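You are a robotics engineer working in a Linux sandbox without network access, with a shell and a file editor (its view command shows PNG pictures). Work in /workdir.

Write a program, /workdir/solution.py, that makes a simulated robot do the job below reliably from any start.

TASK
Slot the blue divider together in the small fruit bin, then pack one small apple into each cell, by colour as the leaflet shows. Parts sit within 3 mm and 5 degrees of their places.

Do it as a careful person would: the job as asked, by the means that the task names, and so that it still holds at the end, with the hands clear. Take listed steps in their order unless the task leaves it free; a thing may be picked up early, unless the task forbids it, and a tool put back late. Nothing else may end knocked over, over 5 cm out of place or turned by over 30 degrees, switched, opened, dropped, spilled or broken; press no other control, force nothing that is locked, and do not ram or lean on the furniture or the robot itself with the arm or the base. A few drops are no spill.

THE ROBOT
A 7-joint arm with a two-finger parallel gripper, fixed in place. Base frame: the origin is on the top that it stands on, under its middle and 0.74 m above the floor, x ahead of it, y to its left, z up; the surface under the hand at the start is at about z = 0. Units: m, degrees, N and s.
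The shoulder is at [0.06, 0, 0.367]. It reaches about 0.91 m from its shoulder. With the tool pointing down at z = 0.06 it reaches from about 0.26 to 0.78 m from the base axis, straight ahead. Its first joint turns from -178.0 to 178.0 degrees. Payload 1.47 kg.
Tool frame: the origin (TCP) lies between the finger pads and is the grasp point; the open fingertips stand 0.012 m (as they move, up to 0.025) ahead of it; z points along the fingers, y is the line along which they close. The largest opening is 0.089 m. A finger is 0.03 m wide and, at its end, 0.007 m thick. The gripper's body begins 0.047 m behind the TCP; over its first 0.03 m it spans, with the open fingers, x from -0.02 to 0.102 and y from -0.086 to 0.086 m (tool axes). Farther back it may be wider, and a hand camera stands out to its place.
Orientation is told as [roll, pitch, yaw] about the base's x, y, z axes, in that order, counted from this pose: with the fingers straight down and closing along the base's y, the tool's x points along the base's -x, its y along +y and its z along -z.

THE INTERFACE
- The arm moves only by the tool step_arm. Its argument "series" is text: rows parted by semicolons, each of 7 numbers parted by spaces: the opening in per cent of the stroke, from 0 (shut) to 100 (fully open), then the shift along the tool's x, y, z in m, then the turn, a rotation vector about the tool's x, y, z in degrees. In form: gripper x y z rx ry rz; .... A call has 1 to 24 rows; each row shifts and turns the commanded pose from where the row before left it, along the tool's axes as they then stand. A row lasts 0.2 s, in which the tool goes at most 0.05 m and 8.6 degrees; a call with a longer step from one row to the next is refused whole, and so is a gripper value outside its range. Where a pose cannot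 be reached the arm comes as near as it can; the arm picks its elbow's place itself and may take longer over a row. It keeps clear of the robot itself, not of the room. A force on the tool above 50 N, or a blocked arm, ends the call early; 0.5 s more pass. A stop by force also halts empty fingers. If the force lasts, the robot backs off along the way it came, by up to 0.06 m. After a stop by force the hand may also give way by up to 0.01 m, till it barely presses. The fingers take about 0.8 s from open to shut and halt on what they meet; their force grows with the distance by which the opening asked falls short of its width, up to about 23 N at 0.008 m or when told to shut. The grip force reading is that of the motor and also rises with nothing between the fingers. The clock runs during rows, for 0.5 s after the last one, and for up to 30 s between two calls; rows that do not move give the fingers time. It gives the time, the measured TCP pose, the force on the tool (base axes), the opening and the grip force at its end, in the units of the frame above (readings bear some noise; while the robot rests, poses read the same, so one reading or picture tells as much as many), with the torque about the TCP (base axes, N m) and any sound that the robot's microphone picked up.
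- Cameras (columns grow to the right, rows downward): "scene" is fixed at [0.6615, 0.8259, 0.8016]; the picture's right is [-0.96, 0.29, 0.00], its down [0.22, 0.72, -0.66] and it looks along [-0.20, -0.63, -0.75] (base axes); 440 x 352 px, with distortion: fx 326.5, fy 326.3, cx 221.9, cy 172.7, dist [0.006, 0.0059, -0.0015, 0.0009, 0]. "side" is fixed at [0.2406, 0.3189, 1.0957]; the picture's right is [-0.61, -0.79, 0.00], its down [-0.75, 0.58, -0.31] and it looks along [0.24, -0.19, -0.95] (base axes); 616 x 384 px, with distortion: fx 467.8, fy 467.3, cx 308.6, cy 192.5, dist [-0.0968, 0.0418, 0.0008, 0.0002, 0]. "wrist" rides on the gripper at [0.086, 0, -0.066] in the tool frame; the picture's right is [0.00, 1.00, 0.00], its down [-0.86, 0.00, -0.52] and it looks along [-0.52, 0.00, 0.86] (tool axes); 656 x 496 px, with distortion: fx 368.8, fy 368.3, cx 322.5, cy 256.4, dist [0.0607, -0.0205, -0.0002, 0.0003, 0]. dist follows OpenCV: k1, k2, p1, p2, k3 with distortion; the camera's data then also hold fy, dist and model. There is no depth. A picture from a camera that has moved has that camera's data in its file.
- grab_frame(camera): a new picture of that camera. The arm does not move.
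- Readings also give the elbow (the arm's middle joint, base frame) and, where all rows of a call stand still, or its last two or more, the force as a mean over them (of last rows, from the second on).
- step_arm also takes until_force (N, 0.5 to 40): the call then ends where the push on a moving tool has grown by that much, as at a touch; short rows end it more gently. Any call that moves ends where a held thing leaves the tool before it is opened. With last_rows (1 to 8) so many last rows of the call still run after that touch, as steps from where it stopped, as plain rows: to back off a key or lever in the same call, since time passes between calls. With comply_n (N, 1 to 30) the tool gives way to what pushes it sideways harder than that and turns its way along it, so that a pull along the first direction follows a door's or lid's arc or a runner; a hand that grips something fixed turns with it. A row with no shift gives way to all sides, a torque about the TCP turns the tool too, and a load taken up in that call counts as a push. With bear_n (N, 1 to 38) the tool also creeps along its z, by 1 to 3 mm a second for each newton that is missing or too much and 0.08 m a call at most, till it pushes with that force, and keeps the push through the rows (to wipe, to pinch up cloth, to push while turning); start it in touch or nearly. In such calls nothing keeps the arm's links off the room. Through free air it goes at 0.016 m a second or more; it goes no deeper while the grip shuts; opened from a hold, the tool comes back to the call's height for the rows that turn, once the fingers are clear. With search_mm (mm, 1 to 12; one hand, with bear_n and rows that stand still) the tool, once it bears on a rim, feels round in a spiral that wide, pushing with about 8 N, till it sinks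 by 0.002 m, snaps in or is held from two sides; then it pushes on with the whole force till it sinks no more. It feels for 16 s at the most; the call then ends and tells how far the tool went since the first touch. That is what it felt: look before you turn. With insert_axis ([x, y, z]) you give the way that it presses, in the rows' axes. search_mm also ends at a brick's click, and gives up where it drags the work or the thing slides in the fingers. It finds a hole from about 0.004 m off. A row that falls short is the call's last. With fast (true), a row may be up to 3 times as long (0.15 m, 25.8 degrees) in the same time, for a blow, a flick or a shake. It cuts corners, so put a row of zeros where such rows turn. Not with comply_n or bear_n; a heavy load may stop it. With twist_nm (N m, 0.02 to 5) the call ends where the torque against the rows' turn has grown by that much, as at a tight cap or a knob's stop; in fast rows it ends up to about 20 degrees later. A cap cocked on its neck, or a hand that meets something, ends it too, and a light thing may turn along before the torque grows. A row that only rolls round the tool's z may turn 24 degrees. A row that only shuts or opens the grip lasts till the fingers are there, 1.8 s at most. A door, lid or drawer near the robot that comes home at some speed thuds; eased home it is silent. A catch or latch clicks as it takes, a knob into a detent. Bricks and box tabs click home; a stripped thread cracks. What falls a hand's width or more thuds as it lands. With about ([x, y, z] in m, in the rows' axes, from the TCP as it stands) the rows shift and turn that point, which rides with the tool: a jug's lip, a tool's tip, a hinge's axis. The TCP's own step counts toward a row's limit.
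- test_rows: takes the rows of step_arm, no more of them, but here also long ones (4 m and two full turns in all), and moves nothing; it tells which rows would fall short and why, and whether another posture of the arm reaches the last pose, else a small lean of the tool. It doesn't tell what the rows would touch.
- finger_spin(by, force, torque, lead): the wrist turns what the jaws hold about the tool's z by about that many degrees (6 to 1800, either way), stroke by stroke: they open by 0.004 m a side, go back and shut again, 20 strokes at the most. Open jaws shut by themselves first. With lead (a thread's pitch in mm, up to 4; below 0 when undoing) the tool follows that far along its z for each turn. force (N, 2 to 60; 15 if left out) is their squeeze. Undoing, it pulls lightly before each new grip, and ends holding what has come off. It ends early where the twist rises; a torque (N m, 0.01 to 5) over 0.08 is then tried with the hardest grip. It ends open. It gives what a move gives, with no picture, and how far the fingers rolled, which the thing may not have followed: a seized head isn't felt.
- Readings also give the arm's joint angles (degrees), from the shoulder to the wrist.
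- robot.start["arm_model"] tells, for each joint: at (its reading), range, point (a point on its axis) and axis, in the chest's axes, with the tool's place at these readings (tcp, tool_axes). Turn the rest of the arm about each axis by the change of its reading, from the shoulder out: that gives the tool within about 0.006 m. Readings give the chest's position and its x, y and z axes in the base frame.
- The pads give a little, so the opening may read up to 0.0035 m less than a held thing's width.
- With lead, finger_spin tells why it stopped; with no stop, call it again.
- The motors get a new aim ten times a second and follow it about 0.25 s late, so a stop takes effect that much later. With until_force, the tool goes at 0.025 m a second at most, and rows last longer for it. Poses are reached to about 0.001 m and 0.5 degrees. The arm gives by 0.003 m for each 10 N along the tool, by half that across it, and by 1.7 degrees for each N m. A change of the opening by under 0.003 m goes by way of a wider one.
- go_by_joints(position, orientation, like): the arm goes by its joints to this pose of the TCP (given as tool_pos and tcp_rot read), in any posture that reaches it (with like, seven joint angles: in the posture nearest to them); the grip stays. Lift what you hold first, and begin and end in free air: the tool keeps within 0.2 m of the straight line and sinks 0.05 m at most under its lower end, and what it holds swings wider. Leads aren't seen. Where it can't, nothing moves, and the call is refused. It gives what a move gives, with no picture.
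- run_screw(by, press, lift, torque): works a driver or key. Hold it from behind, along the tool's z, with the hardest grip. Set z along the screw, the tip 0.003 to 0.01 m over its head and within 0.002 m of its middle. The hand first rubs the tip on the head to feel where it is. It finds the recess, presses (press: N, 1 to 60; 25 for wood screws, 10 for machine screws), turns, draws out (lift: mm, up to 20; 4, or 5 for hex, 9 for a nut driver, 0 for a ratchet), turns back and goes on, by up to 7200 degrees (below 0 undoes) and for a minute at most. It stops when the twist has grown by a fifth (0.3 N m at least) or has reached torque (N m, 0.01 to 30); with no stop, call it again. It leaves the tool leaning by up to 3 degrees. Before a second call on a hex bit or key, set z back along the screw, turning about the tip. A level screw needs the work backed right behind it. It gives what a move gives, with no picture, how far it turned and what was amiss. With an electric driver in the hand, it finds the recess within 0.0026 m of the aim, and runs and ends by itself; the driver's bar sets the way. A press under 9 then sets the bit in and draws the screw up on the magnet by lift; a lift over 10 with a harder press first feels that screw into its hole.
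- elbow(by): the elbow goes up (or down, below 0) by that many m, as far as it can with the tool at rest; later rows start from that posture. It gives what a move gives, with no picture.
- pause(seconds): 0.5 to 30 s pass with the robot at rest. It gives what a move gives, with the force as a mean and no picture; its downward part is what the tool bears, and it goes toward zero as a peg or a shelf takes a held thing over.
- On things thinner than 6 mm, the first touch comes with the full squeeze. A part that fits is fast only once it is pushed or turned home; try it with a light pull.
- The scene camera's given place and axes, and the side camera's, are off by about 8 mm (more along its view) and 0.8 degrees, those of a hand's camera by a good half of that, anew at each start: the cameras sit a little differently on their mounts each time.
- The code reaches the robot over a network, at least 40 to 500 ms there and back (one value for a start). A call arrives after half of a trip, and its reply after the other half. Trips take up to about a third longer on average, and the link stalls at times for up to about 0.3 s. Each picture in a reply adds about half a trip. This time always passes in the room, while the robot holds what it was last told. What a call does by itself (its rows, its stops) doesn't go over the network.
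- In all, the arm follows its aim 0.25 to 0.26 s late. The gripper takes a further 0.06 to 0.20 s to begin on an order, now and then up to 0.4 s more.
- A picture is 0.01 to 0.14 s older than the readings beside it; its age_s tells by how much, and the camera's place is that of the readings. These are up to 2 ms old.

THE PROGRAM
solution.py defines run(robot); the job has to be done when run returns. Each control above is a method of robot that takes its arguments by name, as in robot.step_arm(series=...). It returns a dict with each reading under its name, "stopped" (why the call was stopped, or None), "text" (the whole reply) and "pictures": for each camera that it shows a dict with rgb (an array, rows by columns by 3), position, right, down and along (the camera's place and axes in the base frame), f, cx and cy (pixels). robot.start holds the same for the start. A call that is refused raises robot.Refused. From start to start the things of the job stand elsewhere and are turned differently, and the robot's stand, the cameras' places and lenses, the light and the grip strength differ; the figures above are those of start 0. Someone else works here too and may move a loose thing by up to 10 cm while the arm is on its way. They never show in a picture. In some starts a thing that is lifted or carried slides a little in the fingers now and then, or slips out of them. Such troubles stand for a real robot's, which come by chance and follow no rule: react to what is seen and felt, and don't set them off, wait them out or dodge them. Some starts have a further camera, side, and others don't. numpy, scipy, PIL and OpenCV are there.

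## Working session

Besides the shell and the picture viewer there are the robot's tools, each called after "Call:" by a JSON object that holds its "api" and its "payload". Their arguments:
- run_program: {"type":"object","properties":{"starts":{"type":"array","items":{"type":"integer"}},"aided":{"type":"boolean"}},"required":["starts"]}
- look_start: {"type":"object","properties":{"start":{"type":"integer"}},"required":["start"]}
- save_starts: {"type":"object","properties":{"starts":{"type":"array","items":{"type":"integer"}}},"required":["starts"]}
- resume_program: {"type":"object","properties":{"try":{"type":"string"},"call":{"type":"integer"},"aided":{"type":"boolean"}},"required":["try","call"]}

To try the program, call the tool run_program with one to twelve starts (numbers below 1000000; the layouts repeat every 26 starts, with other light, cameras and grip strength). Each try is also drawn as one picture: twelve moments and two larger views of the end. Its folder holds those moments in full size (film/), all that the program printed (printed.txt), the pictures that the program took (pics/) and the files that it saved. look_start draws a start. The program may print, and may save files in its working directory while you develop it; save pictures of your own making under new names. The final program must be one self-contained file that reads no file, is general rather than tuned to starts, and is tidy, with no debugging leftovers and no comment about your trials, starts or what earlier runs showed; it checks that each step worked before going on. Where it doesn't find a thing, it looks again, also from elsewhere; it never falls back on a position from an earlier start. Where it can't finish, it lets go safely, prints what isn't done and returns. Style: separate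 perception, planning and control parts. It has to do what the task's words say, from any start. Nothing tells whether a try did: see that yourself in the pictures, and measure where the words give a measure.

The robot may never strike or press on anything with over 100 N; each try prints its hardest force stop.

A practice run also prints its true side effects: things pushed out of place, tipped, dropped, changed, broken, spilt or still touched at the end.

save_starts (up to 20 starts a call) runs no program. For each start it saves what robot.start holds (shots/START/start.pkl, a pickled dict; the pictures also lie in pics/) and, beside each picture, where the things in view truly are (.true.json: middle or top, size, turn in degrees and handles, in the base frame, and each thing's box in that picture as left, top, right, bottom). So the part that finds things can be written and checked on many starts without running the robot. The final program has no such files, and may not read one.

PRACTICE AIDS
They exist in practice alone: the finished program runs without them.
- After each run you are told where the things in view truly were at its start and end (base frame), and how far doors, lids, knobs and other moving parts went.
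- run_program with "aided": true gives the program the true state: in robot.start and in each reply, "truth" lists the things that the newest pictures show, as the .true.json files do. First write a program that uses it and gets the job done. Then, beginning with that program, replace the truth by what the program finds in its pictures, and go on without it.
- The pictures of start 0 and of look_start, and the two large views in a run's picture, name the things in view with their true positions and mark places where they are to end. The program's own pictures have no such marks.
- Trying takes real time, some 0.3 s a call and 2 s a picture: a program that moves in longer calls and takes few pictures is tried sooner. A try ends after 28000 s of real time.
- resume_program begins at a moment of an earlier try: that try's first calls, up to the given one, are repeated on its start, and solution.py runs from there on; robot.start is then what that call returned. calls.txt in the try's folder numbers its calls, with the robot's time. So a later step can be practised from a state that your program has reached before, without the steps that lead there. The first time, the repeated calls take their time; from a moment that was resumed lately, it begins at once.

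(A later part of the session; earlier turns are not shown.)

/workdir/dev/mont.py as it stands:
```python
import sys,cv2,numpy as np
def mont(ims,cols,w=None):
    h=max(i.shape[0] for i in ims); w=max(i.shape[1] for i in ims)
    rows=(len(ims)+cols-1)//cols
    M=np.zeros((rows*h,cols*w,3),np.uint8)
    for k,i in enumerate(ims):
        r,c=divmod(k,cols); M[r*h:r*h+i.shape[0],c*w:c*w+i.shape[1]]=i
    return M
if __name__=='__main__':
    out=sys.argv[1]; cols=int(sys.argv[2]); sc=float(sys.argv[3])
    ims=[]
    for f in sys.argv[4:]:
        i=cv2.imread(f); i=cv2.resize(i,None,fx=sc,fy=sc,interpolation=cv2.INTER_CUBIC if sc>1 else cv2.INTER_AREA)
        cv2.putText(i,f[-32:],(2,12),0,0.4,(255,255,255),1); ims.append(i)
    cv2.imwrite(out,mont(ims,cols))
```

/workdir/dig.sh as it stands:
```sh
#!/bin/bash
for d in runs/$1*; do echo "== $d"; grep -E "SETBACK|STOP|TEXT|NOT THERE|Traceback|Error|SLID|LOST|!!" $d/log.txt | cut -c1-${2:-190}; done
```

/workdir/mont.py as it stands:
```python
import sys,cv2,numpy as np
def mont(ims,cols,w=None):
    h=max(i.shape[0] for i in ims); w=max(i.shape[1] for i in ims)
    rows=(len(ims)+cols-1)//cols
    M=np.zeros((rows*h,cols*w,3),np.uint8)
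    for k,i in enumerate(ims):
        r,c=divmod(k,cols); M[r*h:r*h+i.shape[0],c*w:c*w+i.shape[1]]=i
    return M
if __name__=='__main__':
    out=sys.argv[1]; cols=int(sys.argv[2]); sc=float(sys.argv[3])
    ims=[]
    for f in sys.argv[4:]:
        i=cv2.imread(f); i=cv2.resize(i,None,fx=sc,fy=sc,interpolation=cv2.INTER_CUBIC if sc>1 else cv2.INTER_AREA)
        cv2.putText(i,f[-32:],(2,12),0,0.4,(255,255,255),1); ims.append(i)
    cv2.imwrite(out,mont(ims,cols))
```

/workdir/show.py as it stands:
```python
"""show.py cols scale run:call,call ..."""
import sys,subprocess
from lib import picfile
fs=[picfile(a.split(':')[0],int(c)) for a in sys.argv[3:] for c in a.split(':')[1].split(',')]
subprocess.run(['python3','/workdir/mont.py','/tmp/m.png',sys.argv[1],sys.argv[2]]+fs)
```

Call:
{"api": "run_program", "payload": {"starts": [90013,90287,90548,90796,85704,86667,87630,88593], "aided": true}}

```text
start 90013: the program ran to its end; ended at 850 s after 517 calls; force stops 0; side effects: none; picture: runs/036_start90013/film.png
truly, at the start (base frame, m): small fruit bin middle [0.416, -0.265, 0.028], turned -22.0 degrees; long divider strip middle [0.821, -0.338, 0.03], turned -74.0 degrees; short divider strip middle [0.769, -0.353, 0.03], turned -74.0 degrees; long divider strip middle [0.717, -0.368, 0.03], turned -74.0 degrees; short divider strip middle [0.665, -0.383, 0.03], turned -74.0 degrees; small apple middle [0.117, -0.292, 0.03], turned 3.0 degrees; small apple middle [0.037, -0.298, 0.029], turned 70.0 degrees; small apple middle [-0.041, -0.303, 0.029], turned 137.0 degrees; small apple middle [0.123, -0.372, 0.029], turned -156.0 degrees; small apple middle [0.043, -0.376, 0.03], turned -89.0 degrees; small apple middle [-0.038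, -0.381, 0.029], turned -22.0 degrees; small apple middle [0.127, -0.452, 0.03], turned 45.0 degrees; small apple middle [0.047, -0.458, 0.029], turned 112.0 degrees; small apple middle [-0.032, -0.462, 0.03], turned 179.0 degrees; apple tray middle [0.043, -0.377, 0.007], turned -177.0 degrees; packing leaflet middle [0.4, -0.609, 0.133], turned -180.0 degrees
truly, at the end (base frame, m): small fruit bin middle [0.416, -0.265, 0.028], turned -22.0 degrees; long divider strip middle [0.402, -0.301, 0.025], turned -22.0 degrees; short divider strip middle [0.376, -0.248, 0.025], turned -112.0 degrees; long divider strip middle [0.431, -0.228, 0.025], turned -22.0 degrees; short divider strip middle [0.457, -0.281, 0.025], turned -112.0 degrees; small apple middle [0.498, -0.297, 0.031], turned -63.0 degrees; small apple middle [0.528, -0.226, 0.03], turned 114.0 degrees; small apple middle [0.363, -0.159, 0.03], turned 75.0 degrees; small apple middle [0.417, -0.264, 0.03], turned -155.0 degrees; small apple middle [0.388, -0.337, 0.031], turned -100.0 degrees; small apple middle [0.306, -0.304, 0.03], turned -93.0 degrees; small apple middle [0.445, -0.193, 0.031], turned 154.0 degrees; small apple middle [0.469, -0.371, 0.03], turned -160.0 degrees; small apple middle [0.335, -0.232, 0.031], turned -163.0 degrees; strip rack middle [0.746, -0.359, 0.012], turned -164.0 degrees; packing leaflet middle [0.4, -0.609, 0.133], turned -180.0 degrees
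The divider is in and the apples are packed.

start 90287: the program ran to its end; ended at 872 s after 504 calls; force stops 0; side effects: none; picture: runs/036_start90287/film.png
truly, at the start (base frame, m): small fruit bin middle [0.584, 0.12, 0.028], turned -135.0 degrees; long divider strip middle [0.798, 0.409, 0.03], turned -36.0 degrees; short divider strip middle [0.767, 0.365, 0.03], turned -36.0 degrees; long divider strip middle [0.735, 0.321, 0.03], turned -36.0 degrees; short divider strip middle [0.704, 0.277, 0.03], turned -36.0 degrees; small apple middle [0.312, 0.054, 0.03], turned 54.0 degrees; small apple middle [0.265, -0.012, 0.029], turned 121.0 degrees; small apple middle [0.219, -0.076, 0.029], turned -172.0 degrees; small apple middle [0.377, 0.008, 0.029], turned -105.0 degrees; small apple middle [0.33, -0.057, 0.03], turned -38.0 degrees; small apple middle [0.282, -0.123, 0.029], turned 29.0 degrees; small apple middle [0.441, -0.041, 0.03], turned 96.0 degrees; small apple middle [0.395, -0.106, 0.029], turned 163.0 degrees; small apple middle [0.348, -0.169, 0.03], turned -130.0 degrees; apple tray middle [0.33, -0.058, 0.007], turned -126.0 degrees
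truly, at the end (base frame, m): small fruit bin middle [0.584, 0.12, 0.028], turned -135.0 degrees; long divider strip middle [0.611, 0.093, 0.025], turned 45.0 degrees; short divider strip middle [0.552, 0.089, 0.025], turned -45.0 degrees; long divider strip middle [0.556, 0.148, 0.025], turned 45.0 degrees; short divider strip middle [0.615, 0.151, 0.025], turned -45.0 degrees; small apple middle [0.529, 0.175, 0.031], turned 120.0 degrees; small apple middle [0.701, 0.125, 0.03], turned 120.0 degrees; small apple middle [0.577, 0.003, 0.03], turned -87.0 degrees; small apple middle [0.584, 0.122, 0.03], turned -115.0 degrees; small apple middle [0.638, 0.065, 0.031], turned -44.0 degrees; small apple middle [0.465, 0.115, 0.03], turned 29.0 degrees; small apple middle [0.646, 0.182, 0.031], turned 95.0 degrees; small apple middle [0.592, 0.238, 0.03], turned 168.0 degrees; small apple middle [0.521, 0.059, 0.031], turned -91.0 degrees; apple tray middle [0.33, -0.058, 0.007], turned -126.0 degrees; packing leaflet middle [0.821, -0.049, 0.133], turned -136.0 degrees
The divider is in and the apples are packed.

start 90548: the program ran to its end; ended at 918 s after 582 calls; force stops 0; side effects: none; picture: runs/036_start90548/film.png
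truly, at the start (base frame, m): small fruit bin middle [0.437, -0.257, 0.028], turned -4.0 degrees; long divider strip middle [0.818, -0.298, 0.03], turned -80.0 degrees; short divider strip middle [0.765, -0.308, 0.03], turned -80.0 degrees; long divider strip middle [0.712, -0.318, 0.03], turned -80.0 degrees; short divider strip middle [0.659, -0.328, 0.03], turned -80.0 degrees; small apple middle [0.129, -0.199, 0.03], turned 15.0 degrees; small apple middle [0.052, -0.221, 0.029], turned 82.0 degrees; small apple middle [-0.024, -0.241, 0.029], turned 149.0 degrees; small apple middle [0.151, -0.276, 0.029], turned -144.0 degrees; small apple middle [0.073, -0.297, 0.03], turned -77.0 degrees; small apple middle [-0.005, -0.317, 0.029], turned -10.0 degrees; small apple middle [0.17, -0.354, 0.03], turned 57.0 degrees; small apple middle [0.094, -0.376, 0.029], turned 124.0 degrees; small apple middle [0.017, -0.395, 0.03], turned -169.0 degrees
truly, at the end (base frame, m): small fruit bin middle [0.437, -0.257, 0.028], turned -4.0 degrees; long divider strip middle [0.434, -0.297, 0.025], turned -4.0 degrees; short divider strip middle [0.393, -0.254, 0.025], turned -94.0 degrees; long divider strip middle [0.44, -0.219, 0.025], turned -4.0 degrees; short divider strip middle [0.481, -0.261, 0.025], turned -94.0 degrees; small apple middle [0.443, -0.18, 0.031], turned 49.0 degrees; small apple middle [0.531, -0.187, 0.03], turned 136.0 degrees; small apple middle [0.344, -0.329, 0.03], turned -80.0 degrees; small apple middle [0.437, -0.257, 0.03], turned 34.0 degrees; small apple middle [0.431, -0.335, 0.031], turned -92.0 degrees; small apple middle [0.353, -0.173, 0.03], turned 64.0 degrees; small apple middle [0.525, -0.265, 0.031], turned -177.0 degrees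; small apple middle [0.52, -0.344, 0.03], turned 108.0 degrees; small apple middle [0.349, -0.251, 0.031], turned 56.0 degrees; strip rack middle [0.741, -0.312, 0.012], turned -170.0 degrees; apple tray middle [0.073, -0.297, 0.007], turned -165.0 degrees
The divider is in and the apples are packed.

start 90796: the program ran to its end; ended at 786 s after 500 calls; force stops 0; side effects: none; picture: runs/036_start90796/film.png
truly, at the start (base frame, m): small fruit bin middle [0.392, 0.023, 0.028], turned 123.0 degrees; long divider strip middle [0.768, 0.261, 0.03], turned -58.0 degrees; short divider strip middle [0.722, 0.233, 0.03], turned -58.0 degrees; long divider strip middle [0.676, 0.204, 0.03], turned -58.0 degrees; short divider strip middle [0.63, 0.176, 0.03], turned -58.0 degrees; small apple middle [0.137, -0.133, 0.03], turned 67.0 degrees; small apple middle [0.106, -0.207, 0.029], turned 134.0 degrees; small apple middle [0.075, -0.28, 0.029], turned -159.0 degrees; small apple middle [0.211, -0.163, 0.029], turned -92.0 degrees; small apple middle [0.179, -0.237, 0.03], turned -25.0 degrees; small apple middle [0.147, -0.311, 0.029], turned 42.0 degrees; small apple middle [0.284, -0.196, 0.03], turned 109.0 degrees; small apple middle [0.254, -0.27, 0.029], turned 176.0 degrees; small apple middle [0.222, -0.342, 0.03], turned -117.0 degrees; apple tray middle [0.179, -0.237, 0.007], turned -113.0 degrees; packing leaflet middle [0.619, -0.215, 0.133], turned -132.0 degrees
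truly, at the end (base frame, m): small fruit bin middle [0.392, 0.023, 0.028], turned 123.0 degrees; long divider strip middle [0.425, 0.044, 0.025], turned -57.0 degrees; short divider strip middle [0.416, -0.014, 0.025], turned 33.0 degrees; long divider strip middle [0.36, 0.002, 0.025], turned -57.0 degrees; short divider strip middle [0.368, 0.06, 0.025], turned 33.0 degrees; small apple middle [0.326, -0.018, 0.031], turned 179.0 degrees; small apple middle [0.375, -0.093, 0.03], turned -159.0 degrees; small apple middle [0.412, 0.141, 0.03], turned -83.0 degrees; small apple middle [0.392, 0.022, 0.03], turned -85.0 degrees; small apple middle [0.456, 0.067, 0.031], turned -43.0 degrees; small apple middle [0.506, -0.01, 0.03], turned 125.0 degrees; small apple middle [0.345, 0.099, 0.031], turned -139.0 degrees; small apple middle [0.28, 0.056, 0.03], turned -66.0 degrees; small apple middle [0.441, -0.05, 0.031], turned -60.0 degrees; packing leaflet middle [0.619, -0.215, 0.133], turned -132.0 degrees; apple tray middle [0.179, -0.237, 0.007], turned -113.0 degrees
The divider is in and the apples are packed.

start 85704: the program ran to its end; ended at 1146 s after 663 calls; force stops 0; side effects: none; picture: runs/036_start85704/film.png
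truly, at the start (base frame, m): small fruit bin middle [0.382, -0.284, 0.028], turned 179.0 degrees; long divider strip middle [0.766, -0.273, 0.03], turned -72.0 degrees; short divider strip middle [0.714, -0.29, 0.03], turned -72.0 degrees; long divider strip middle [0.663, -0.307, 0.03], turned -72.0 degrees; short divider strip middle [0.612, -0.323, 0.03], turned -72.0 degrees; small apple middle [0.089, -0.186, 0.03], turned 16.0 degrees; small apple middle [0.012, -0.209, 0.029], turned 83.0 degrees; small apple middle [-0.064, -0.23, 0.029], turned 150.0 degrees; small apple middle [0.112, -0.263, 0.029], turned -143.0 degrees; small apple middle [0.034, -0.284, 0.03], turned -76.0 degrees; small apple middle [-0.044, -0.306, 0.029], turned -9.0 degrees; small apple middle [0.132, -0.34, 0.03], turned 58.0 degrees; small apple middle [0.056, -0.363, 0.029], turned 125.0 degrees; small apple middle [-0.02, -0.384, 0.03], turned -168.0 degrees; strip rack middle [0.689, -0.298, 0.012], turned -162.0 degrees
truly, at the end (base frame, m): small fruit bin middle [0.383, -0.284, 0.028], turned 179.0 degrees; long divider strip middle [0.383, -0.323, 0.025], turned -1.0 degrees; short divider strip middle [0.34, -0.282, 0.025], turned -91.0 degrees; long divider strip middle [0.384, -0.245, 0.025], turned -1.0 degrees; short divider strip middle [0.427, -0.285, 0.025], turned -91.0 degrees; small apple middle [0.385, -0.205, 0.031], turned 40.0 degrees; small apple middle [0.471, -0.366, 0.03], turned 127.0 degrees; small apple middle [0.294, -0.362, 0.03], turned -132.0 degrees; small apple middle [0.384, -0.283, 0.03], turned -130.0 degrees; small apple middle [0.381, -0.361, 0.031], turned -38.0 degrees; small apple middle [0.296, -0.203, 0.03], turned -61.0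 degrees; small apple middle [0.472, -0.286, 0.031], turned 72.0 degrees; small apple middle [0.476, -0.209, 0.03], turned -173.0 degrees; small apple middle [0.297, -0.283, 0.031], turned -125.0 degrees; packing leaflet middle [0.268, -0.567, 0.133], turned -179.0 degrees; apple tray middle [0.034, -0.285, 0.007], turned -164.0 degrees
Stopped, because an apple does not stay in the middle of its cell. Not done: packing the apples.

start 86667: the program ran to its end; ended at 852 s after 521 calls; force stops 0; side effects: none; picture: runs/036_start86667/film.png
truly, at the start (base frame, m): small fruit bin middle [0.451, -0.032, 0.028], turned -137.0 degrees; long divider strip middle [0.199, 0.266, 0.03], turned 43.0 degrees; short divider strip middle [0.236, 0.227, 0.03], turned 43.0 degrees; long divider strip middle [0.273, 0.187, 0.03], turned 43.0 degrees; short divider strip middle [0.31, 0.148, 0.03], turned 43.0 degrees; small apple middle [0.517, -0.315, 0.03], turned 121.0 degrees; small apple middle [0.56, -0.384, 0.029], turned -172.0 degrees; small apple middle [0.6, -0.451, 0.029], turned -105.0 degrees; small apple middle [0.585, -0.273, 0.029], turned -38.0 degrees; small apple middle [0.627, -0.342, 0.03], turned 29.0 degrees; small apple middle [0.668, -0.412, 0.029], turned 96.0 degrees; small apple middle [0.655, -0.233, 0.03], turned 163.0 degrees; small apple middle [0.697, -0.301, 0.029], turned -130.0 degrees; small apple middle [0.737, -0.369, 0.03], turned -63.0 degrees; packing leaflet middle [0.695, 0.134, 0.133], turned -53.0 degrees; strip rack middle [0.255, 0.207, 0.012], turned -47.0 degrees
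truly, at the end (base frame, m): small fruit bin middle [0.451, -0.033, 0.028], turned -137.0 degrees; long divider strip middle [0.477, -0.061, 0.025], turned 43.0 degrees; short divider strip middle [0.483, -0.003, 0.025], turned -47.0 degrees; long divider strip middle [0.424, -0.004, 0.025], turned 43.0 degrees; short divider strip middle [0.419, -0.062, 0.025], turned -47.0 degrees; small apple middle [0.398, 0.024, 0.031], turned 145.0 degrees; small apple middle [0.57, -0.029, 0.03], turned -154.0 degrees; small apple middle [0.44, -0.149, 0.03], turned -72.0 degrees; small apple middle [0.45, -0.033, 0.03], turned -20.0 degrees; small apple middle [0.504, -0.09, 0.031], turned 62.0 degrees; small apple middle [0.333, -0.037, 0.03], turned 115.0 degrees; small apple middle [0.516, 0.028, 0.031], turned 171.0 degrees; small apple middle [0.463, 0.085, 0.03], turned -108.0 degrees; small apple middle [0.387, -0.093, 0.031], turned 39.0 degrees; strip rack middle [0.253, 0.209, 0.012], turned -47.0 degrees; packing leaflet middle [0.695, 0.134, 0.133], turned -53.0 degrees
Looking again, because the fingers met something beside the apple.
Looking again, because the fingers met something beside the apple.
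The divider is in and the apples are packed.

start 87630: the program ran to its end; ended at 1043 s after 502 calls; force stops 0; side effects: none; picture: runs/036_start87630/film.png
truly, at the start (base frame, m): small fruit bin middle [0.378, 0.049, 0.028], turned 131.0 degrees; long divider strip middle [0.651, 0.3, 0.03], turned -28.0 degrees; short divider strip middle [0.625, 0.253, 0.03], turned -28.0 degrees; long divider strip middle [0.6, 0.205, 0.03], turned -28.0 degrees; short divider strip middle [0.574, 0.158, 0.03], turned -28.0 degrees; small apple middle [0.225, -0.086, 0.03], turned 47.0 degrees; small apple middle [0.17, -0.145, 0.029], turned 114.0 degrees; small apple middle [0.116, -0.202, 0.029], turned -179.0 degrees; small apple middle [0.284, -0.14, 0.029], turned -112.0 degrees; small apple middle [0.228, -0.198, 0.03], turned -45.0 degrees; small apple middle [0.172, -0.257, 0.029], turned 22.0 degrees; small apple middle [0.459, -0.246, 0.026], turned -26.0 degrees; small apple middle [0.287, -0.255, 0.029], turned 156.0 degrees; small apple middle [0.232, -0.312, 0.03], turned -137.0 degrees; apple tray middle [0.228, -0.199, 0.007], turned -133.0 degrees
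truly, at the end (base frame, m): small fruit bin middle [0.378, 0.05, 0.028], turned 131.0 degrees; long divider strip middle [0.408, 0.076, 0.025], turned -49.0 degrees; short divider strip middle [0.408, 0.017, 0.025], turned 41.0 degrees; long divider strip middle [0.349, 0.024, 0.025], turned -49.0 degrees; short divider strip middle [0.35, 0.084, 0.025], turned 41.0 degrees; small apple middle [0.319, 0.117, 0.031], turned 1.0 degrees; small apple middle [0.26, 0.065, 0.03], turned -179.0 degrees; small apple middle [0.379, -0.067, 0.03], turned -93.0 degrees; small apple middle [0.378, 0.05, 0.03], turned -77.0 degrees; small apple middle [0.32, -0.001, 0.031], turned -35.0 degrees; small apple middle [0.496, 0.035, 0.03], turned 177.0 degrees; small apple middle [0.438, 0.102, 0.031], turned 5.0 degrees; small apple middle [0.38, 0.168, 0.03], turned 166.0 degrees; small apple middle [0.437, -0.016, 0.031], turned -2.0 degrees; strip rack middle [0.613, 0.229, 0.012], turned -118.0 degrees; apple tray middle [0.229, -0.199, 0.007], turned -133.0 degrees
Looking again, because the fingers met something beside the apple.
The divider is in and the apples are packed.

start 88593: the program ran to its end; ended at 1212 s after 692 calls; force stops 0; side effects: none; picture: runs/036_start88593/film.png
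truly, at the start (base frame, m): small fruit bin middle [0.357, 0.285, 0.028], turned 6.0 degrees; long divider strip middle [-0.042, 0.303, 0.03], turned 86.0 degrees; short divider strip middle [0.012, 0.3, 0.03], turned 86.0 degrees; long divider strip middle [0.066, 0.296, 0.03], turned 86.0 degrees; short divider strip middle [0.12, 0.293, 0.03], turned 86.0 degrees; small apple middle [0.591, 0.137, 0.03], turned -175.0 degrees; small apple middle [0.671, 0.145, 0.029], turned -108.0 degrees; small apple middle [0.75, 0.151, 0.029], turned -41.0 degrees; small apple middle [0.584, 0.217, 0.029], turned 26.0 degrees; small apple middle [0.664, 0.223, 0.03], turned 93.0 degrees; small apple middle [0.744, 0.229, 0.029], turned 160.0 degrees; small apple middle [0.578, 0.297, 0.03], turned -133.0 degrees; small apple middle [0.658, 0.305, 0.029], turned -66.0 degrees; small apple middle [0.737, 0.31, 0.03], turned 1.0 degrees; apple tray middle [0.664, 0.224, 0.007], turned 5.0 degrees
truly, at the end (base frame, m): small fruit bin middle [0.359, 0.284, 0.028], turned 6.0 degrees; long divider strip middle [0.355, 0.323, 0.025], turned 6.0 degrees; short divider strip middle [0.403, 0.288, 0.025], turned 96.0 degrees; long divider strip middle [0.363, 0.245, 0.025], turned 6.0 degrees; short divider strip middle [0.315, 0.28, 0.025], turned 96.0 degrees; small apple middle [0.368, 0.206, 0.031], turned -150.0 degrees; small apple middle [0.263, 0.354, 0.03], turned -80.0 degrees; small apple middle [0.44, 0.373, 0.03], turned 6.0 degrees; small apple middle [0.361, 0.284, 0.03], turned 177.0 degrees; small apple middle [0.352, 0.359, 0.031], turned 149.0 degrees; small apple middle [0.457, 0.213, 0.03], turned -169.0 degrees; small apple middle [0.273, 0.275,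 0.031], turned -97.0 degrees; small apple middle [0.277, 0.197, 0.03], turned 70.0 degrees; small apple middle [0.447, 0.293, 0.031], turned 96.0 degrees; packing leaflet middle [0.361, 0.566, 0.133], turned -1.0 degrees; strip rack middle [0.046, 0.298, 0.012], turned -4.0 degrees
The divider is in and the apples are packed.
```

```bash
cd /workdir && ./dig.sh 036 170
```

```text
== runs/036_start85704
[662 1144s] Traceback (most recent call last):
[663 1146s] !! SCORE strips 4 1.6 tilt 1 apples 9 [2.3, 2.4, 3.7] tilts [0, 0]
== runs/036_start86667
[457 751s] SETBACK the fingers met something beside the apple
[467 769s] SETBACK the fingers met something beside the apple
[521 852s] !! SCORE strips 4 1.0 tilt 0 apples 9 [1.1, 1.4, 1.6] tilts [0, 0]
== runs/036_start87630
[203 432s] !! POSTURE
[237 501s] SETBACK the fingers met something beside the apple
[502 1042s] !! SCORE strips 4 1.2 tilt 0 apples 9 [1.2, 1.2, 2.5] tilts [0, 0]
== runs/036_start88593
[692 1212s] !! SCORE strips 4 0.6 tilt 0 apples 9 [2.3, 3.0, 3.2] tilts [0, 0]
== runs/036_start90013
[517 850s] !! SCORE strips 4 0.9 tilt 0 apples 9 [1.4, 1.5, 1.5] tilts [0, 0]
== runs/036_start90287
[504 871s] !! SCORE strips 4 0.9 tilt 0 apples 9 [2.0, 2.3, 2.3] tilts [0, 0]
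== runs/036_start90548
[582 918s] !! SCORE strips 4 1.1 tilt 0 apples 9 [1.8, 2.1, 2.6] tilts [0, 0]
== runs/036_start90796
[320 516s] !! POSTURE
[500 786s] !! SCORE strips 4 0.7 tilt 0 apples 9 [2.2, 2.5, 2.7] tilts [0, 0]
```

```bash
cd /workdir && for r in runs/036*; do echo $r $(grep -c "gripped apple" $r/log.txt) $(grep "\] bin \[" $r/log.txt | cut -c1-150); done; grep -E "close|set down|settled|gripped apple|in hand" runs/036_start85704/log.txt | cut -c1-150 | tail -120
```

```text
runs/036_start85704 17 [48 76s] bin [ 0.3829 -0.2841 0.0001] 178.78822119082537 [ 0.0004 -0.0036 0.0082 -0.1916 -0.3797 -0.3191] leaflet [ 0.2688 -0.5675 0. ] ryrygyry
runs/036_start86667 12 [21 34s] bin [ 0.4507 -0.0322 -0. ] -136.80584994966014 [-0.0014 0.004 -0.0032 0.1947 0.2599 -0.0957] leaflet [0.6944 0.1332 0. ] ryrygyryr
runs/036_start87630 12 [27 54s] bin [ 0.3782 0.0499 -0.0002] -48.7126249971925 [ 0.0006 -0.003 -0.0044 -0.4506 -0.6188 -0.0175] leaflet [ 0.7053 -0.1041 0. ] ryrygyryr
runs/036_start88593 20 [24 42s] bin [0.3585 0.2849 0.0005] 5.751066654748696 [ 0.0033 -0.0034 -0.0132 -0.5716 0.421 -0.0002] leaflet [0.3605 0.5662 0. ] ryrygyryr ['red
runs/036_start90013 13 [24 38s] bin [ 0.4163 -0.2646 0.0004] 158.13293917831788 [ 0.003 0.0009 0.0057 -0.0396 -0.2119 -0.6308] leaflet [ 0.4007 -0.6087 0. ] ryrygyry
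runs/036_start90287 14 [24 40s] bin [0.5833 0.1204 0. ] -135.36622949669157 [ 0.0035 0.0004 0.0013 -0.1516 -0.1148 -0.0467] leaflet [ 0.8208 -0.0487 0. ] ryrygyryr
runs/036_start90548 16 [24 36s] bin [ 0.4373 -0.2571 -0.0001] 175.63231294808176 [-0.0001 0.0026 0.0016 0.3117 -0.085 0.1689] leaflet [ 0.5167 -0.5942 0. ] ryrygyry
runs/036_start90796 13 [28 41s] bin [0.3922 0.0232 0.0001] -57.347672356517805 [-0.0015 0.0041 0.002 -0.1909 0.5941 -0.0495] leaflet [ 0.6197 -0.2152 0. ] ryrygyryr
[263 455s]   truth in hand [-0.0006  0.0009  0.0145] tilt 0
[265 460s]   truth in hand [-0.      0.0007  0.0141] tilt 0
[269 469s] set down (-1, -1) [ 0.1586 -0.49   -0.1    -0.0002 -0.1    -0.2667] 0.0536 widest 0.06423702729092245 wrist 29.321527944998024
[270 470s] settled [ 0.2116  0.5086 -0.5    -0.0002 -0.1    -0.2667]
[277 480s] close (-1, -1) [ 2.2346  5.7464 -0.    ] apple-truth [-2.9338 -2.0332  0.6085]
[281 490s] gripped apple 0.0518 [ 6.1341  0.     13.0915] polar [-26.6343   0.4625   0.0436 104.5408   0.       0.    ]
[282 490s]   truth in hand [0.0038 0.0014 0.0137] tilt 0
[284 494s]   truth in hand [0.0036 0.0012 0.0144] tilt 0
[286 495s]   truth in hand [0.0033 0.0007 0.014 ] tilt 1
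[291 506s] set down (-1, -1) [-0.4845  0.1546  0.1     0.     -0.1     0.0249] 0.0518 widest 0.06000402232402114 wrist 100.2885097524487
[293 508s] settled [ 0.4781 -0.0538  0.      0.     -0.1     0.0249]
[299 516s] close (-1, -1) [-1.1871 -1.735  -0.    ] apple-truth [-0.0619 -0.9175  0.6085]
[304 532s] gripped apple 0.0541 [ 0.5874  0.     13.3915] polar [ -26.3934    0.4632    0.0436 -155.1509    0.        0.    ]
[305 532s]   truth in hand [ 0.0011 -0.0009  0.014 ] tilt 0
[307 536s]   truth in hand [ 0.0021 -0.0012  0.0141] tilt 0
[310 543s]   truth in hand [ 0.001  -0.0014  0.0145] tilt 0
[313 550s] set down (-1, -1) [ 0.3091 -0.3342  0.4     0.1    -0.     -0.0425] 0.0541 widest 0.06595216907902546 wrist 24.622584339773425
[315 553s] settled [ 0.1377 -0.6     0.2    -0.2998  0.2004 -0.142 ]
[322 563s] close (-1, -1) [ 3.1822  0.144  -0.    ] apple-truth [-4.5568  0.2647  0.6085]
[327 572s] gripped apple 0.0539 [-1.2742  0.     13.2915] polar [-26.7703   0.4611   0.0436  24.4806   0.       0.    ]
[328 572s]   truth in hand [ 0.0019 -0.0011  0.0139] tilt 0
[330 576s]   truth in hand [ 0.0015 -0.0005  0.0139] tilt 0
[332 578s]   truth in hand [ 0.0022 -0.0008  0.0139] tilt 0
[335 585s] set down (-1, -1) [ 0.7679 -0.286   0.     -0.1    -0.0002  0.2491] 0.0539 widest 0.06557901578267022 wrist 29.514357997607817
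[336 586s] settled [-0.5084  0.1842  0.1     0.      0.      0.2491]
[343 597s] close (-1, -1) [ 3.2974  1.1396 -0.    ] apple-truth [-5.3311  0.2084  0.6085]
[351 616s] gripped apple 0.0532 [ 0.1491  0.     14.0319] polar [-102.7456    0.2141    0.0431   -2.7456   -0.2395    4.9943]
[352 616s]   truth in hand [0.0017 0.0004 0.0145] tilt 0
[354 620s]   truth in hand [ 0.001  -0.0003  0.0152] tilt 0
[356 625s]   truth in hand [0.0016 0.0005 0.0146] tilt 0
[361 635s] set down (-1, 1) [ 0.2775 -0.0348 -0.1247 -0.1062 -0.0999 -0.07  ] 0.0532 widest 0.06467480276776888 wrist 14.640686079097009
[362 636s] settled [ 0.2775 -0.0348 -0.1247 -0.1062 -0.0999 -0.07  ]
[370 649s] close (-1, -1) [ 1.914   1.2704 -0.    ] apple-truth [-4.1839  0.1385  0.6085]
[372 651s] close (-1, 1) [-0.786  -0.6388 -0.    ] apple-truth [0.1284 2.2257 0.6085]
[381 669s] gripped apple 0.051 [ 0.0466  0.     14.8915] polar [-108.4696    0.3227    0.0426    1.5304    0.        0.    ]
[382 669s]   truth in hand [0.0003 0.0007 0.0155] tilt 0
[384 673s]   truth in hand [0.0007 0.0003 0.0157] tilt 0
[386 676s]   truth in hand [0.0006 0.0005 0.0162] tilt 0
[391 686s] set down (1, -1) [ 0.4353 -0.7028  0.2    -0.1     0.1     0.0471] 0.051 widest 0.06529421831391238 wrist 15.567032285339792
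[393 688s] settled [-0.3417 -0.2598  0.      0.3    -0.1001 -0.0527]
[400 699s] close (-1, -1) [ 2.6965  1.8904 -0.    ] apple-truth [-4.8783 -0.2609  0.6085]
[402 702s] close (1, -1) [-1.7435  0.3643 -0.    ] apple-truth [1.8357 0.0126 0.6085]
[408 716s] gripped apple 0.0525 [-0.4367  0.     13.9915] polar [-40.5003   0.3141   0.0436 -89.2544   0.       0.    ]
[409 716s]   truth in hand [-0.001   0.0001  0.0146] tilt 0
[411 720s]   truth in hand [-0.0014 -0.0004  0.0152] tilt 0
[413 725s]   truth in hand [-0.0014  0.0008  0.015 ] tilt 1
[416 733s] set down (1, -1) [-0.342   0.4247  0.1     0.0992  0.2004  0.4539] 0.0525 widest 0.0647398273396553 wrist 15.57351784456614
[418 735s] settled [ 0.2408  0.0925 -0.1    -0.1003 -0.1999 -0.1461]
[424 743s] close (-1, -1) [ 3.0256  1.7282 -0.    ] apple-truth [-5.3772 -0.2584  0.6085]
[426 747s] close (1, -1) [-0.1935 -0.4987 -0.    ] apple-truth [ 1.1323 -0.2322  0.6085]
[436 766s] gripped apple 0.0511 [-0.2657  0.     12.7915] polar [-118.3467    0.2606    0.0426   11.6533    0.        0.    ]
[437 766s]   truth in hand [ 0.0011 -0.0005  0.0134] tilt 0
[439 770s]   truth in hand [ 0.0005 -0.0002  0.0135] tilt 0
[441 774s]   truth in hand [ 0.0004 -0.0003  0.0139] tilt 0
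[446 784s] set down (1, 1) [ 0.0885  0.5348 -0.1     0.1006 -0.1997  0.3458] 0.0511 widest 0.06545928766474104 wrist -5.810194386854391
[449 788s] settled [ 0.3543  0.3634 -0.6     0.0999 -0.1001 -0.1543]
[456 801s] close (1, 1) [-0.4459  0.037  -0.    ] apple-truth [0.0585 1.4083 0.6085]
[459 807s] close (-1, -1) [ 2.4275  2.1827 -0.    ] apple-truth [-4.7023 -0.745   0.6085]
[468 823s] gripped apple 0.0515 [-1.1637  0.     13.6915] polar [-77.8264   0.3481   0.0426  -7.8264   0.       0.    ]
[469 823s]   truth in hand [-0.0016  0.0008  0.0133] tilt 0
[471 827s]   truth in hand [-0.0017  0.0005  0.0133] tilt 0
[473 831s]   truth in hand [-0.0019  0.0017  0.0135] tilt 0
[478 841s] set down (-1, 0) [ 0.2965 -0.0199  0.1    -0.3     0.0004 -0.1424] 0.0515 widest 0.06568032027194465 wrist 21.4314417008045
[480 843s] settled [-0.0364  0.1183 -0.3     0.2006 -0.1994  0.3579]
[487 853s] close (-1, 0) [-0.472  -0.9571 -0.    ] apple-truth [ 1.4985  0.9705 -0.3915]
[489 855s] close (-1, -1) [ 2.5297  1.5986 -0.    ] apple-truth [-4.8519 -0.1379  0.6085]
[498 875s] gripped apple 0.0502 [-0.4472  0.     13.88  ] polar [-80.7407   0.1909   0.0434  -0.7407  -0.1293   9.9992]
[499 875s]   truth in hand [-0.0015  0.0003  0.0137] tilt 1
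[501 879s]   truth in hand [-0.0011  0.0003  0.0146] tilt 1
[503 882s]   truth in hand [-0.0008  0.0004  0.014 ] tilt 1
[506 890s] set down (0, -1) [-0.2522  0.823  -0.0571  0.0918 -0.2    -0.0461] 0.0495 widest 0.06079796429621483 wrist 23.77546625772186
[507 891s] settled [ 0.4418 -0.2579 -0.281  -0.0082 -0.2    -0.0463]
[515 903s] close (0, -1) [-0.5046 -0.1983 -0.    ] apple-truth [ 1.2336 -0.6024 -0.3915]
[517 905s] close (-1, -1) [ 1.3766  0.8644 -0.    ] apple-truth [-3.292   0.4282  0.6085]
[525 923s] gripped apple 0.0518 [-0.2119  0.     13.7915] polar [-95.072    0.2864   0.0426 -85.072    0.       0.    ]
[526 923s]   truth in hand [-0.0002 -0.0007  0.0134] tilt 0
[526 923s]   truth in hand [-0.0011  0.0005  0.0364] tilt 0
[528 927s]   truth in hand [-0.0004 -0.0006  0.0138] tilt 0
[530 930s]   truth in hand [-0.001  -0.001   0.0138] tilt 0
[533 938s] set down (0, 1) [-0.4355  0.0369  0.1     0.      0.      0.137 ] 0.0518 widest 0.06537677374650991 wrist 2.895311333485779
[535 941s] settled [-0.2949  0.0214 -0.7     0.      0.      0.137 ]
[540 948s] closer look at (0, 1)
[544 952s] close (0, 1) [ 1.8541 -0.4081 -0.    ] apple-truth [-1.8658 -1.0578 -0.3915]
[547 956s] close (-1, -1) [ 0.3454  1.734  -0.    ] apple-truth [-2.5528 -0.4297  0.6085]
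[553 968s] gripped apple 0.0524 [ 0.0502  0.     13.4915] polar [-48.5166   0.4833   0.0436   2.7528   0.       0.    ]
[554 968s]   truth in hand [ 0.0005 -0.0002  0.0131] tilt 0
[556 972s]   truth in hand [ 0.0002 -0.0009  0.0134] tilt 0
[558 973s]   truth in hand [ 0.0003 -0.0007  0.0137] tilt 0
[561 980s] set down (0, 1) [ 0.1679 -0.3174 -0.1     0.      0.     -0.3695] 0.0524 widest 0.06497523823420781 wrist 2.881259442994633
[562 982s] settled [-0.1287 -0.4271 -0.8     0.      0.      0.1305]
[566 988s] closer look at (0, 1)
[570 992s] close (0, 1) [ 1.5585  0.0827 -0.    ] apple-truth [-1.4926 -0.6455 -0.3915]
[573 996s] close (-1, -1) [ 2.274  2.149 -0.   ] apple-truth [-4.4061 -0.8897  0.6085]
[578 1008s] gripped apple 0.0542 [-0.5904  0.     14.5915] polar [-48.5296   0.484    0.0436  82.7381   0.       0.    ]
[579 1008s]   truth in hand [-0.0027 -0.0007  0.0142] tilt 0
[581 1012s]   truth in hand [-0.0023 -0.0007  0.0141] tilt 0
[583 1015s]   truth in hand [-0.0026 -0.0009  0.014 ] tilt 0
[587 1024s] set down (0, 1) [-0.2712  0.0859  0.1    -0.2992  0.2012 -0.4673] 0.0539 widest 0.0659476178457154 wrist 2.876503065180941
[588 1025s] settled [-0.2404  0.3671  0.1     0.2     0.0002  0.1322]
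[592 1031s] closer look at (0, 1)
[598 1039s] close (0, 1) [-0.0643 -0.3126 -0.    ] apple-truth [ 1.1469 -1.1104 -0.3915]
[600 1041s] close (-1, -1) [ 1.3194  4.0791 -0.    ] apple-truth [-3.5103 -2.6501  0.6085]
[610 1061s] gripped apple 0.0522 [-0.0822  0.     13.9915] polar [-101.8239    0.3917    0.0426   -1.8239    0.        0.    ]
[611 1061s]   truth in hand [ 0.0003 -0.0005  0.0136] tilt 0
[613 1065s]   truth in hand [0.0007 0.     0.0139] tilt 0
[615 1068s]   truth in hand [ 0.0007 -0.0004  0.0141] tilt 0
[619 1077s] set down (1, 0) [-0.7295 -0.2892  0.3     0.2    -0.0999  0.0417] 0.0522 widest 0.06514642290327702 wrist 6.103062239087421
[620 1078s] settled [ 0.7127 -0.2879  0.1    -0.3     0.0999  0.0417]
[624 1084s] closer look at (0, 1)
[629 1090s] close (1, 0) [-0.5713  0.2884 -0.    ] apple-truth [-1.0621  0.7295 -0.3915]
[631 1093s] close (-1, -1) [ 1.7487  3.3521 -0.    ] apple-truth [-3.9986 -1.7131  0.6085]
[640 1112s] gripped apple 0.0525 [ 0.4135  0.     11.3915] polar [-78.7783   0.2679   0.0426  -8.7783   0.       0.    ]
[641 1112s]   truth in hand [ 0.0002 -0.0002  0.012 ] tilt 0
[643 1116s]   truth in hand [ 0.0001 -0.0002  0.0125] tilt 1
[645 1119s]   truth in hand [-0.0002  0.0005  0.0121] tilt 0
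[649 1128s] set down (0, 0) [-0.0385 -0.3595 -0.1    -0.0999 -0.1001  0.0646] 0.0525 widest 0.06396639708009985 wrist 15.00432301611454
[651 1130s] settled [-0.3715 -0.2212  0.1    -0.1     0.     -0.0353]
[656 1137s] closer look at (0, 1)
[660 1142s] close (-1, -1) [ 2.9922  1.3581 -0.    ] apple-truth [-5.0557 -0.1462  0.6085]
[662 1144s] close (0, 0) [ 0.1556 -1.4254 -0.    ] apple-truth [-0.2863  0.1668  0.6085]
```

```bash
cd /workdir && grep -n "def measure_apple" -B75 -A75 src/10_see.py
```

```text
503-    """Whether a close view shows the strip's top edge where it is thought to be, and its far end if in sight."""
504-    def edge(along, across):
505-        return strip.pose.apply(grid(near_side * np.array(along), across, [STRIP_HEIGHT / 2]))
506-
507-    near_side = np.sign(strip.pose.local(view.camera.p)[0])
508-    for past_end in (-0.012, 0.008):
509-        pixels = view.project(edge([-STRIP_LENGTH[strip.kind] / 2 - past_end], np.linspace(-0.005, 0.005, 11)))
510-        if view.inside(pixels, 2).all() and not sample(view.plate, pixels).any():
511-            if sample(view.mask("bluish"), pixels).any() != (past_end < 0):
512-                return False
513-    shares = [view.share("blue", edge(np.linspace(0, 0.075, 30), [across])) or 0.0
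514-              for across in (-0.007, -0.002, 0, 0.002, 0.007)]
515-    return max(shares[1:4]) > 0.8 and min(shares[::4]) < 0.3
516-
517-
518-def strip_is_gone(view, strip):
519-    """Whether the view shows the strip's place, but not the strip."""
520-    share = view.share("bluish", strip.pose.apply(grid(np.linspace(-0.1, 0.1, 21), [0], [STRIP_HEIGHT / 4])))
521-    return share is not None and share < 0.2
522-
523-
524-def slot_is_filled(view, bin_pose, slot):
525-    """Whether a strip's top edge shows as a blue line against the orange all along the slot."""
526-    half = STRIP_LENGTH[slot.kind] / 2 - 0.006
527-    along = np.concatenate([np.linspace(a, b, 20) for a, b in ((-half, -0.06), (-0.03, 0.03), (0.06, half))])
528-    across = [-0.007, -0.002, -0.001, 0, 0.001, 0.002, 0.007]
529-    pixels = view.project((bin_pose @ slot.pose).apply(grid(along, across, [STRIP_HEIGHT / 2])))
530-    blue = (sample(view.rgb[..., 2] - view.rgb[..., 0], pixels) > 0).reshape(3, 20, 7)
531-    return (blue[..., 1:-1].any(-1) & ~blue[..., ::6].all(-1)).mean(1).min() > 0.7
532-
533-
534-# ---- the apples ----------------------------------------------------------------------
535-
536-def chroma(rgb):
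537-    logs = np.log(rgb + 12.0)
538-    return np.stack([logs[..., 0] - logs[..., 1], logs[..., 1] - logs[..., 2]], -1)
539-
540-
541-def cone(axis, half_angle, count=72):
542-    """Rays round an axis, and for each the way outward."""
543-    first = unit(np.cross(axis, [0.3, 0.9, 0.1]))
544-    angles = np.linspace(0, 2 * np.pi, count, endpoint=False)[:, None]
545-    outward = np.cos(angles) * first + np.sin(angles) * np.cross(axis, first)
546-    return np.cos(half_angle) * axis + np.sin(half_angle) * outward, outward
547-
548-
549-def fit_ball(view, colour, middle):
550-    """The cone of rays that grazes an apple near middle: axis, half angle and rays; or None."""
551-    eye = view.camera.p
552-    axis = unit(middle - eye)
553-    half_angle = np.arcsin(min(APPLE_RADIUS / np.linalg.norm(middle - eye), 0.9))
554-    core = view.project(eye + np.vstack([cone(axis, half_angle * f, 24)[0] for f in (0.4, 0.6, 0.75)]))
555-    core = core[view.inside(core) & (sample(view.mask(colour), core) > 0.5)]
556-    if len(core) < 20:
557-        return None
558-    tones = chroma(view.smooth)
559-    own = np.median([sample(tones[..., k], core) for k in (0, 1)], axis=1)
560-    likeness = -np.minimum(np.linalg.norm((tones - own) * [1.5, 1.0], axis=-1), 0.7)
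561-    for share in (0.35, 0.15, 0.1):
562-        rays, outward = cone(axis, half_angle)
563-        pixels = view.project(eye + rays)
564-        normals = unit(view.project(eye + rays + 0.002 * outward) - pixels + 1e-9)
565-        reach = max(2.0, round(share * half_angle * view.focal[0]))
566-        edges, clear = find_edges(view, likeness, pixels, normals, reach, 0.05)
567-        clear &= sample(view.mask(colour), edges - normals * max(2.0, 0.04 * half_angle * view.focal[0])) > 0.5
568-        if clear.sum() < 24:
569-            return None
570-        rays = view.rays(edges[clear])
571-        fit = least_squares(lambda v: np.arccos(np.clip(rays @ unit(axis + v[:2] @ outward[[0, 18]]), -1, 1)) - v[2],
572-                            [0, 0, half_angle], loss="cauchy", f_scale=0.05 * half_angle)
573-        axis, half_angle = unit(axis + fit.x[:2] @ outward[[0, 18]]), fit.x[2]
574-    rays = rays[np.abs(fit.fun) < 0.12 * half_angle]
575-    return (axis, half_angle, rays) if len(rays) >= 24 else None
576-
577-
578:def measure_apple(view, colour, guess):
579-    """The apple of that colour near the guess, or None.
580-
581-    It is taken to be at the guess's height, unless it looks so large from close by that it must lie on something.
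582-    """
583-    ball = fit_ball(view, colour, guess + APPLE_BULGE * UP)
584-    if ball is None:
585-        return None
586-    axis, half_angle, rays = ball
587-    distance = (guess[2] + APPLE_BULGE - view.camera.p[2]) / min(axis[2], -1e-3)
588-    size = distance * np.sin(half_angle) / APPLE_RADIUS
589-    SIZES.append((distance, size))  # DEV
590-    if not 0.8 < size < 1.45:
591-        return None
592-    if size > 1.17 and distance < 0.26:
593-        distance /= size
594-    middle = view.camera.p + distance * axis - APPLE_BULGE * UP
595-    grazed = view.camera.p + rays * distance * np.cos(half_angle)
596-    return Apple(colour, middle, (grazed - middle)[:, :2])
597-
598-
599-def apple_is_there(view, apple):
600-    seen = measure_apple(view, apple.colour, apple.middle)
601-    note("  there?", seen and (seen.middle - apple.middle) * 1000)
602-    return seen is not None and level_distance(seen.middle, apple.middle) < 0.007
603-
604-
605-def cell_is_empty(view, bin_pose, cell):
606-    disc = bin_pose.apply(cell_middle(cell) + 0.015 * grid(*[np.linspace(-1, 1, 7)] * 2, [0.5]))
607-    shares = [view.share(colour, disc) for colour in APPLE_COLOURS]
608-    return None not in shares and max(shares) < 0.4
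609-
610-
611-def find_apples(view, z):
612-    """Round patches of an apple's colour and size, taken to have their middles at the height z."""
613-    apples = []
614-    for colour in APPLE_COLOURS:
615-        mask = view.mask(colour).astype(np.uint8)
616-        solid = np.zeros_like(mask)
617-        contours, family = cv2.findContours(mask, cv2.RETR_CCOMP, cv2.CHAIN_APPROX_SIMPLE)
618-        for contour, (_, _, _, parent) in zip(contours, family[0] if contours else []):
619-            if parent >= 0 and cv2.contourArea(contour) < 0.15 * cv2.contourArea(contours[parent]):
620-                cv2.drawContours(solid, [contour], -1, 1, -1)
621-        depth = cv2.distanceTransform(np.pad(mask | solid, 1), cv2.DIST_L2, 5)[1:-1, 1:-1]
622-        peaks = np.argwhere((depth >= 3) & (depth >= cv2.dilate(depth, np.ones((7, 7)))))
623-        taken = []
624-        for row, column in sorted(peaks.tolist(), key=lambda peak: -depth[peak[0], peak[1]]):
625-            guess = view.on_level([column, row], z + APPLE_BULGE)[0] - APPLE_BULGE * UP
626-            radius = APPLE_RADIUS * view.pixels_per_metre(guess)
627-            if (np.hypot(*guess[:2]) > 1.1 or not 0.55 < depth[row, column] / radius < 1.4
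628-                    or any(np.linalg.norm(guess - other) < 1.4 * APPLE_RADIUS for other in taken)):
629-                continue
630-            apple = measure_apple(view, colour, guess)
631-            if apple is not None and stands_out(view, apple):
632-                taken.append(apple.middle)
633-                apples.append(apple)
634-    return apples
635-
636-
637-def stands_out(view, apple):
638-    """Whether the apple's disc is of its colour and lies on the table, the tray or the bin."""
639-    eye = view.camera.p
640-    axis, angle = unit(apple.middle + APPLE_BULGE * UP - eye), APPLE_RADIUS / np.linalg.norm(apple.middle - eye)
641-    disc = eye + np.vstack([cone(axis, angle * f, 24)[0] for f in (0.45, 0.75)])
642-    ring = view.project(eye + cone(axis, angle * 1.35, 36)[0])
643-    ring = ring[view.inside(ring)]
644-    if (view.share(apple.colour, disc) or 0.0) < 0.7 or len(ring) < 12:
645-        return False
646-    r, g, _ = np.moveaxis(view.smooth, -1, 0)
647-    return sample(view.mask(apple.colour), ring).mean() < 0.45 and sample(g > 0.97 * r, ring).mean() < 0.6
648-
649-
```

```bash
cd /workdir && python3 show.py 2 1 036_start85704:343,547,600,544
```

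```text
(no output)
```

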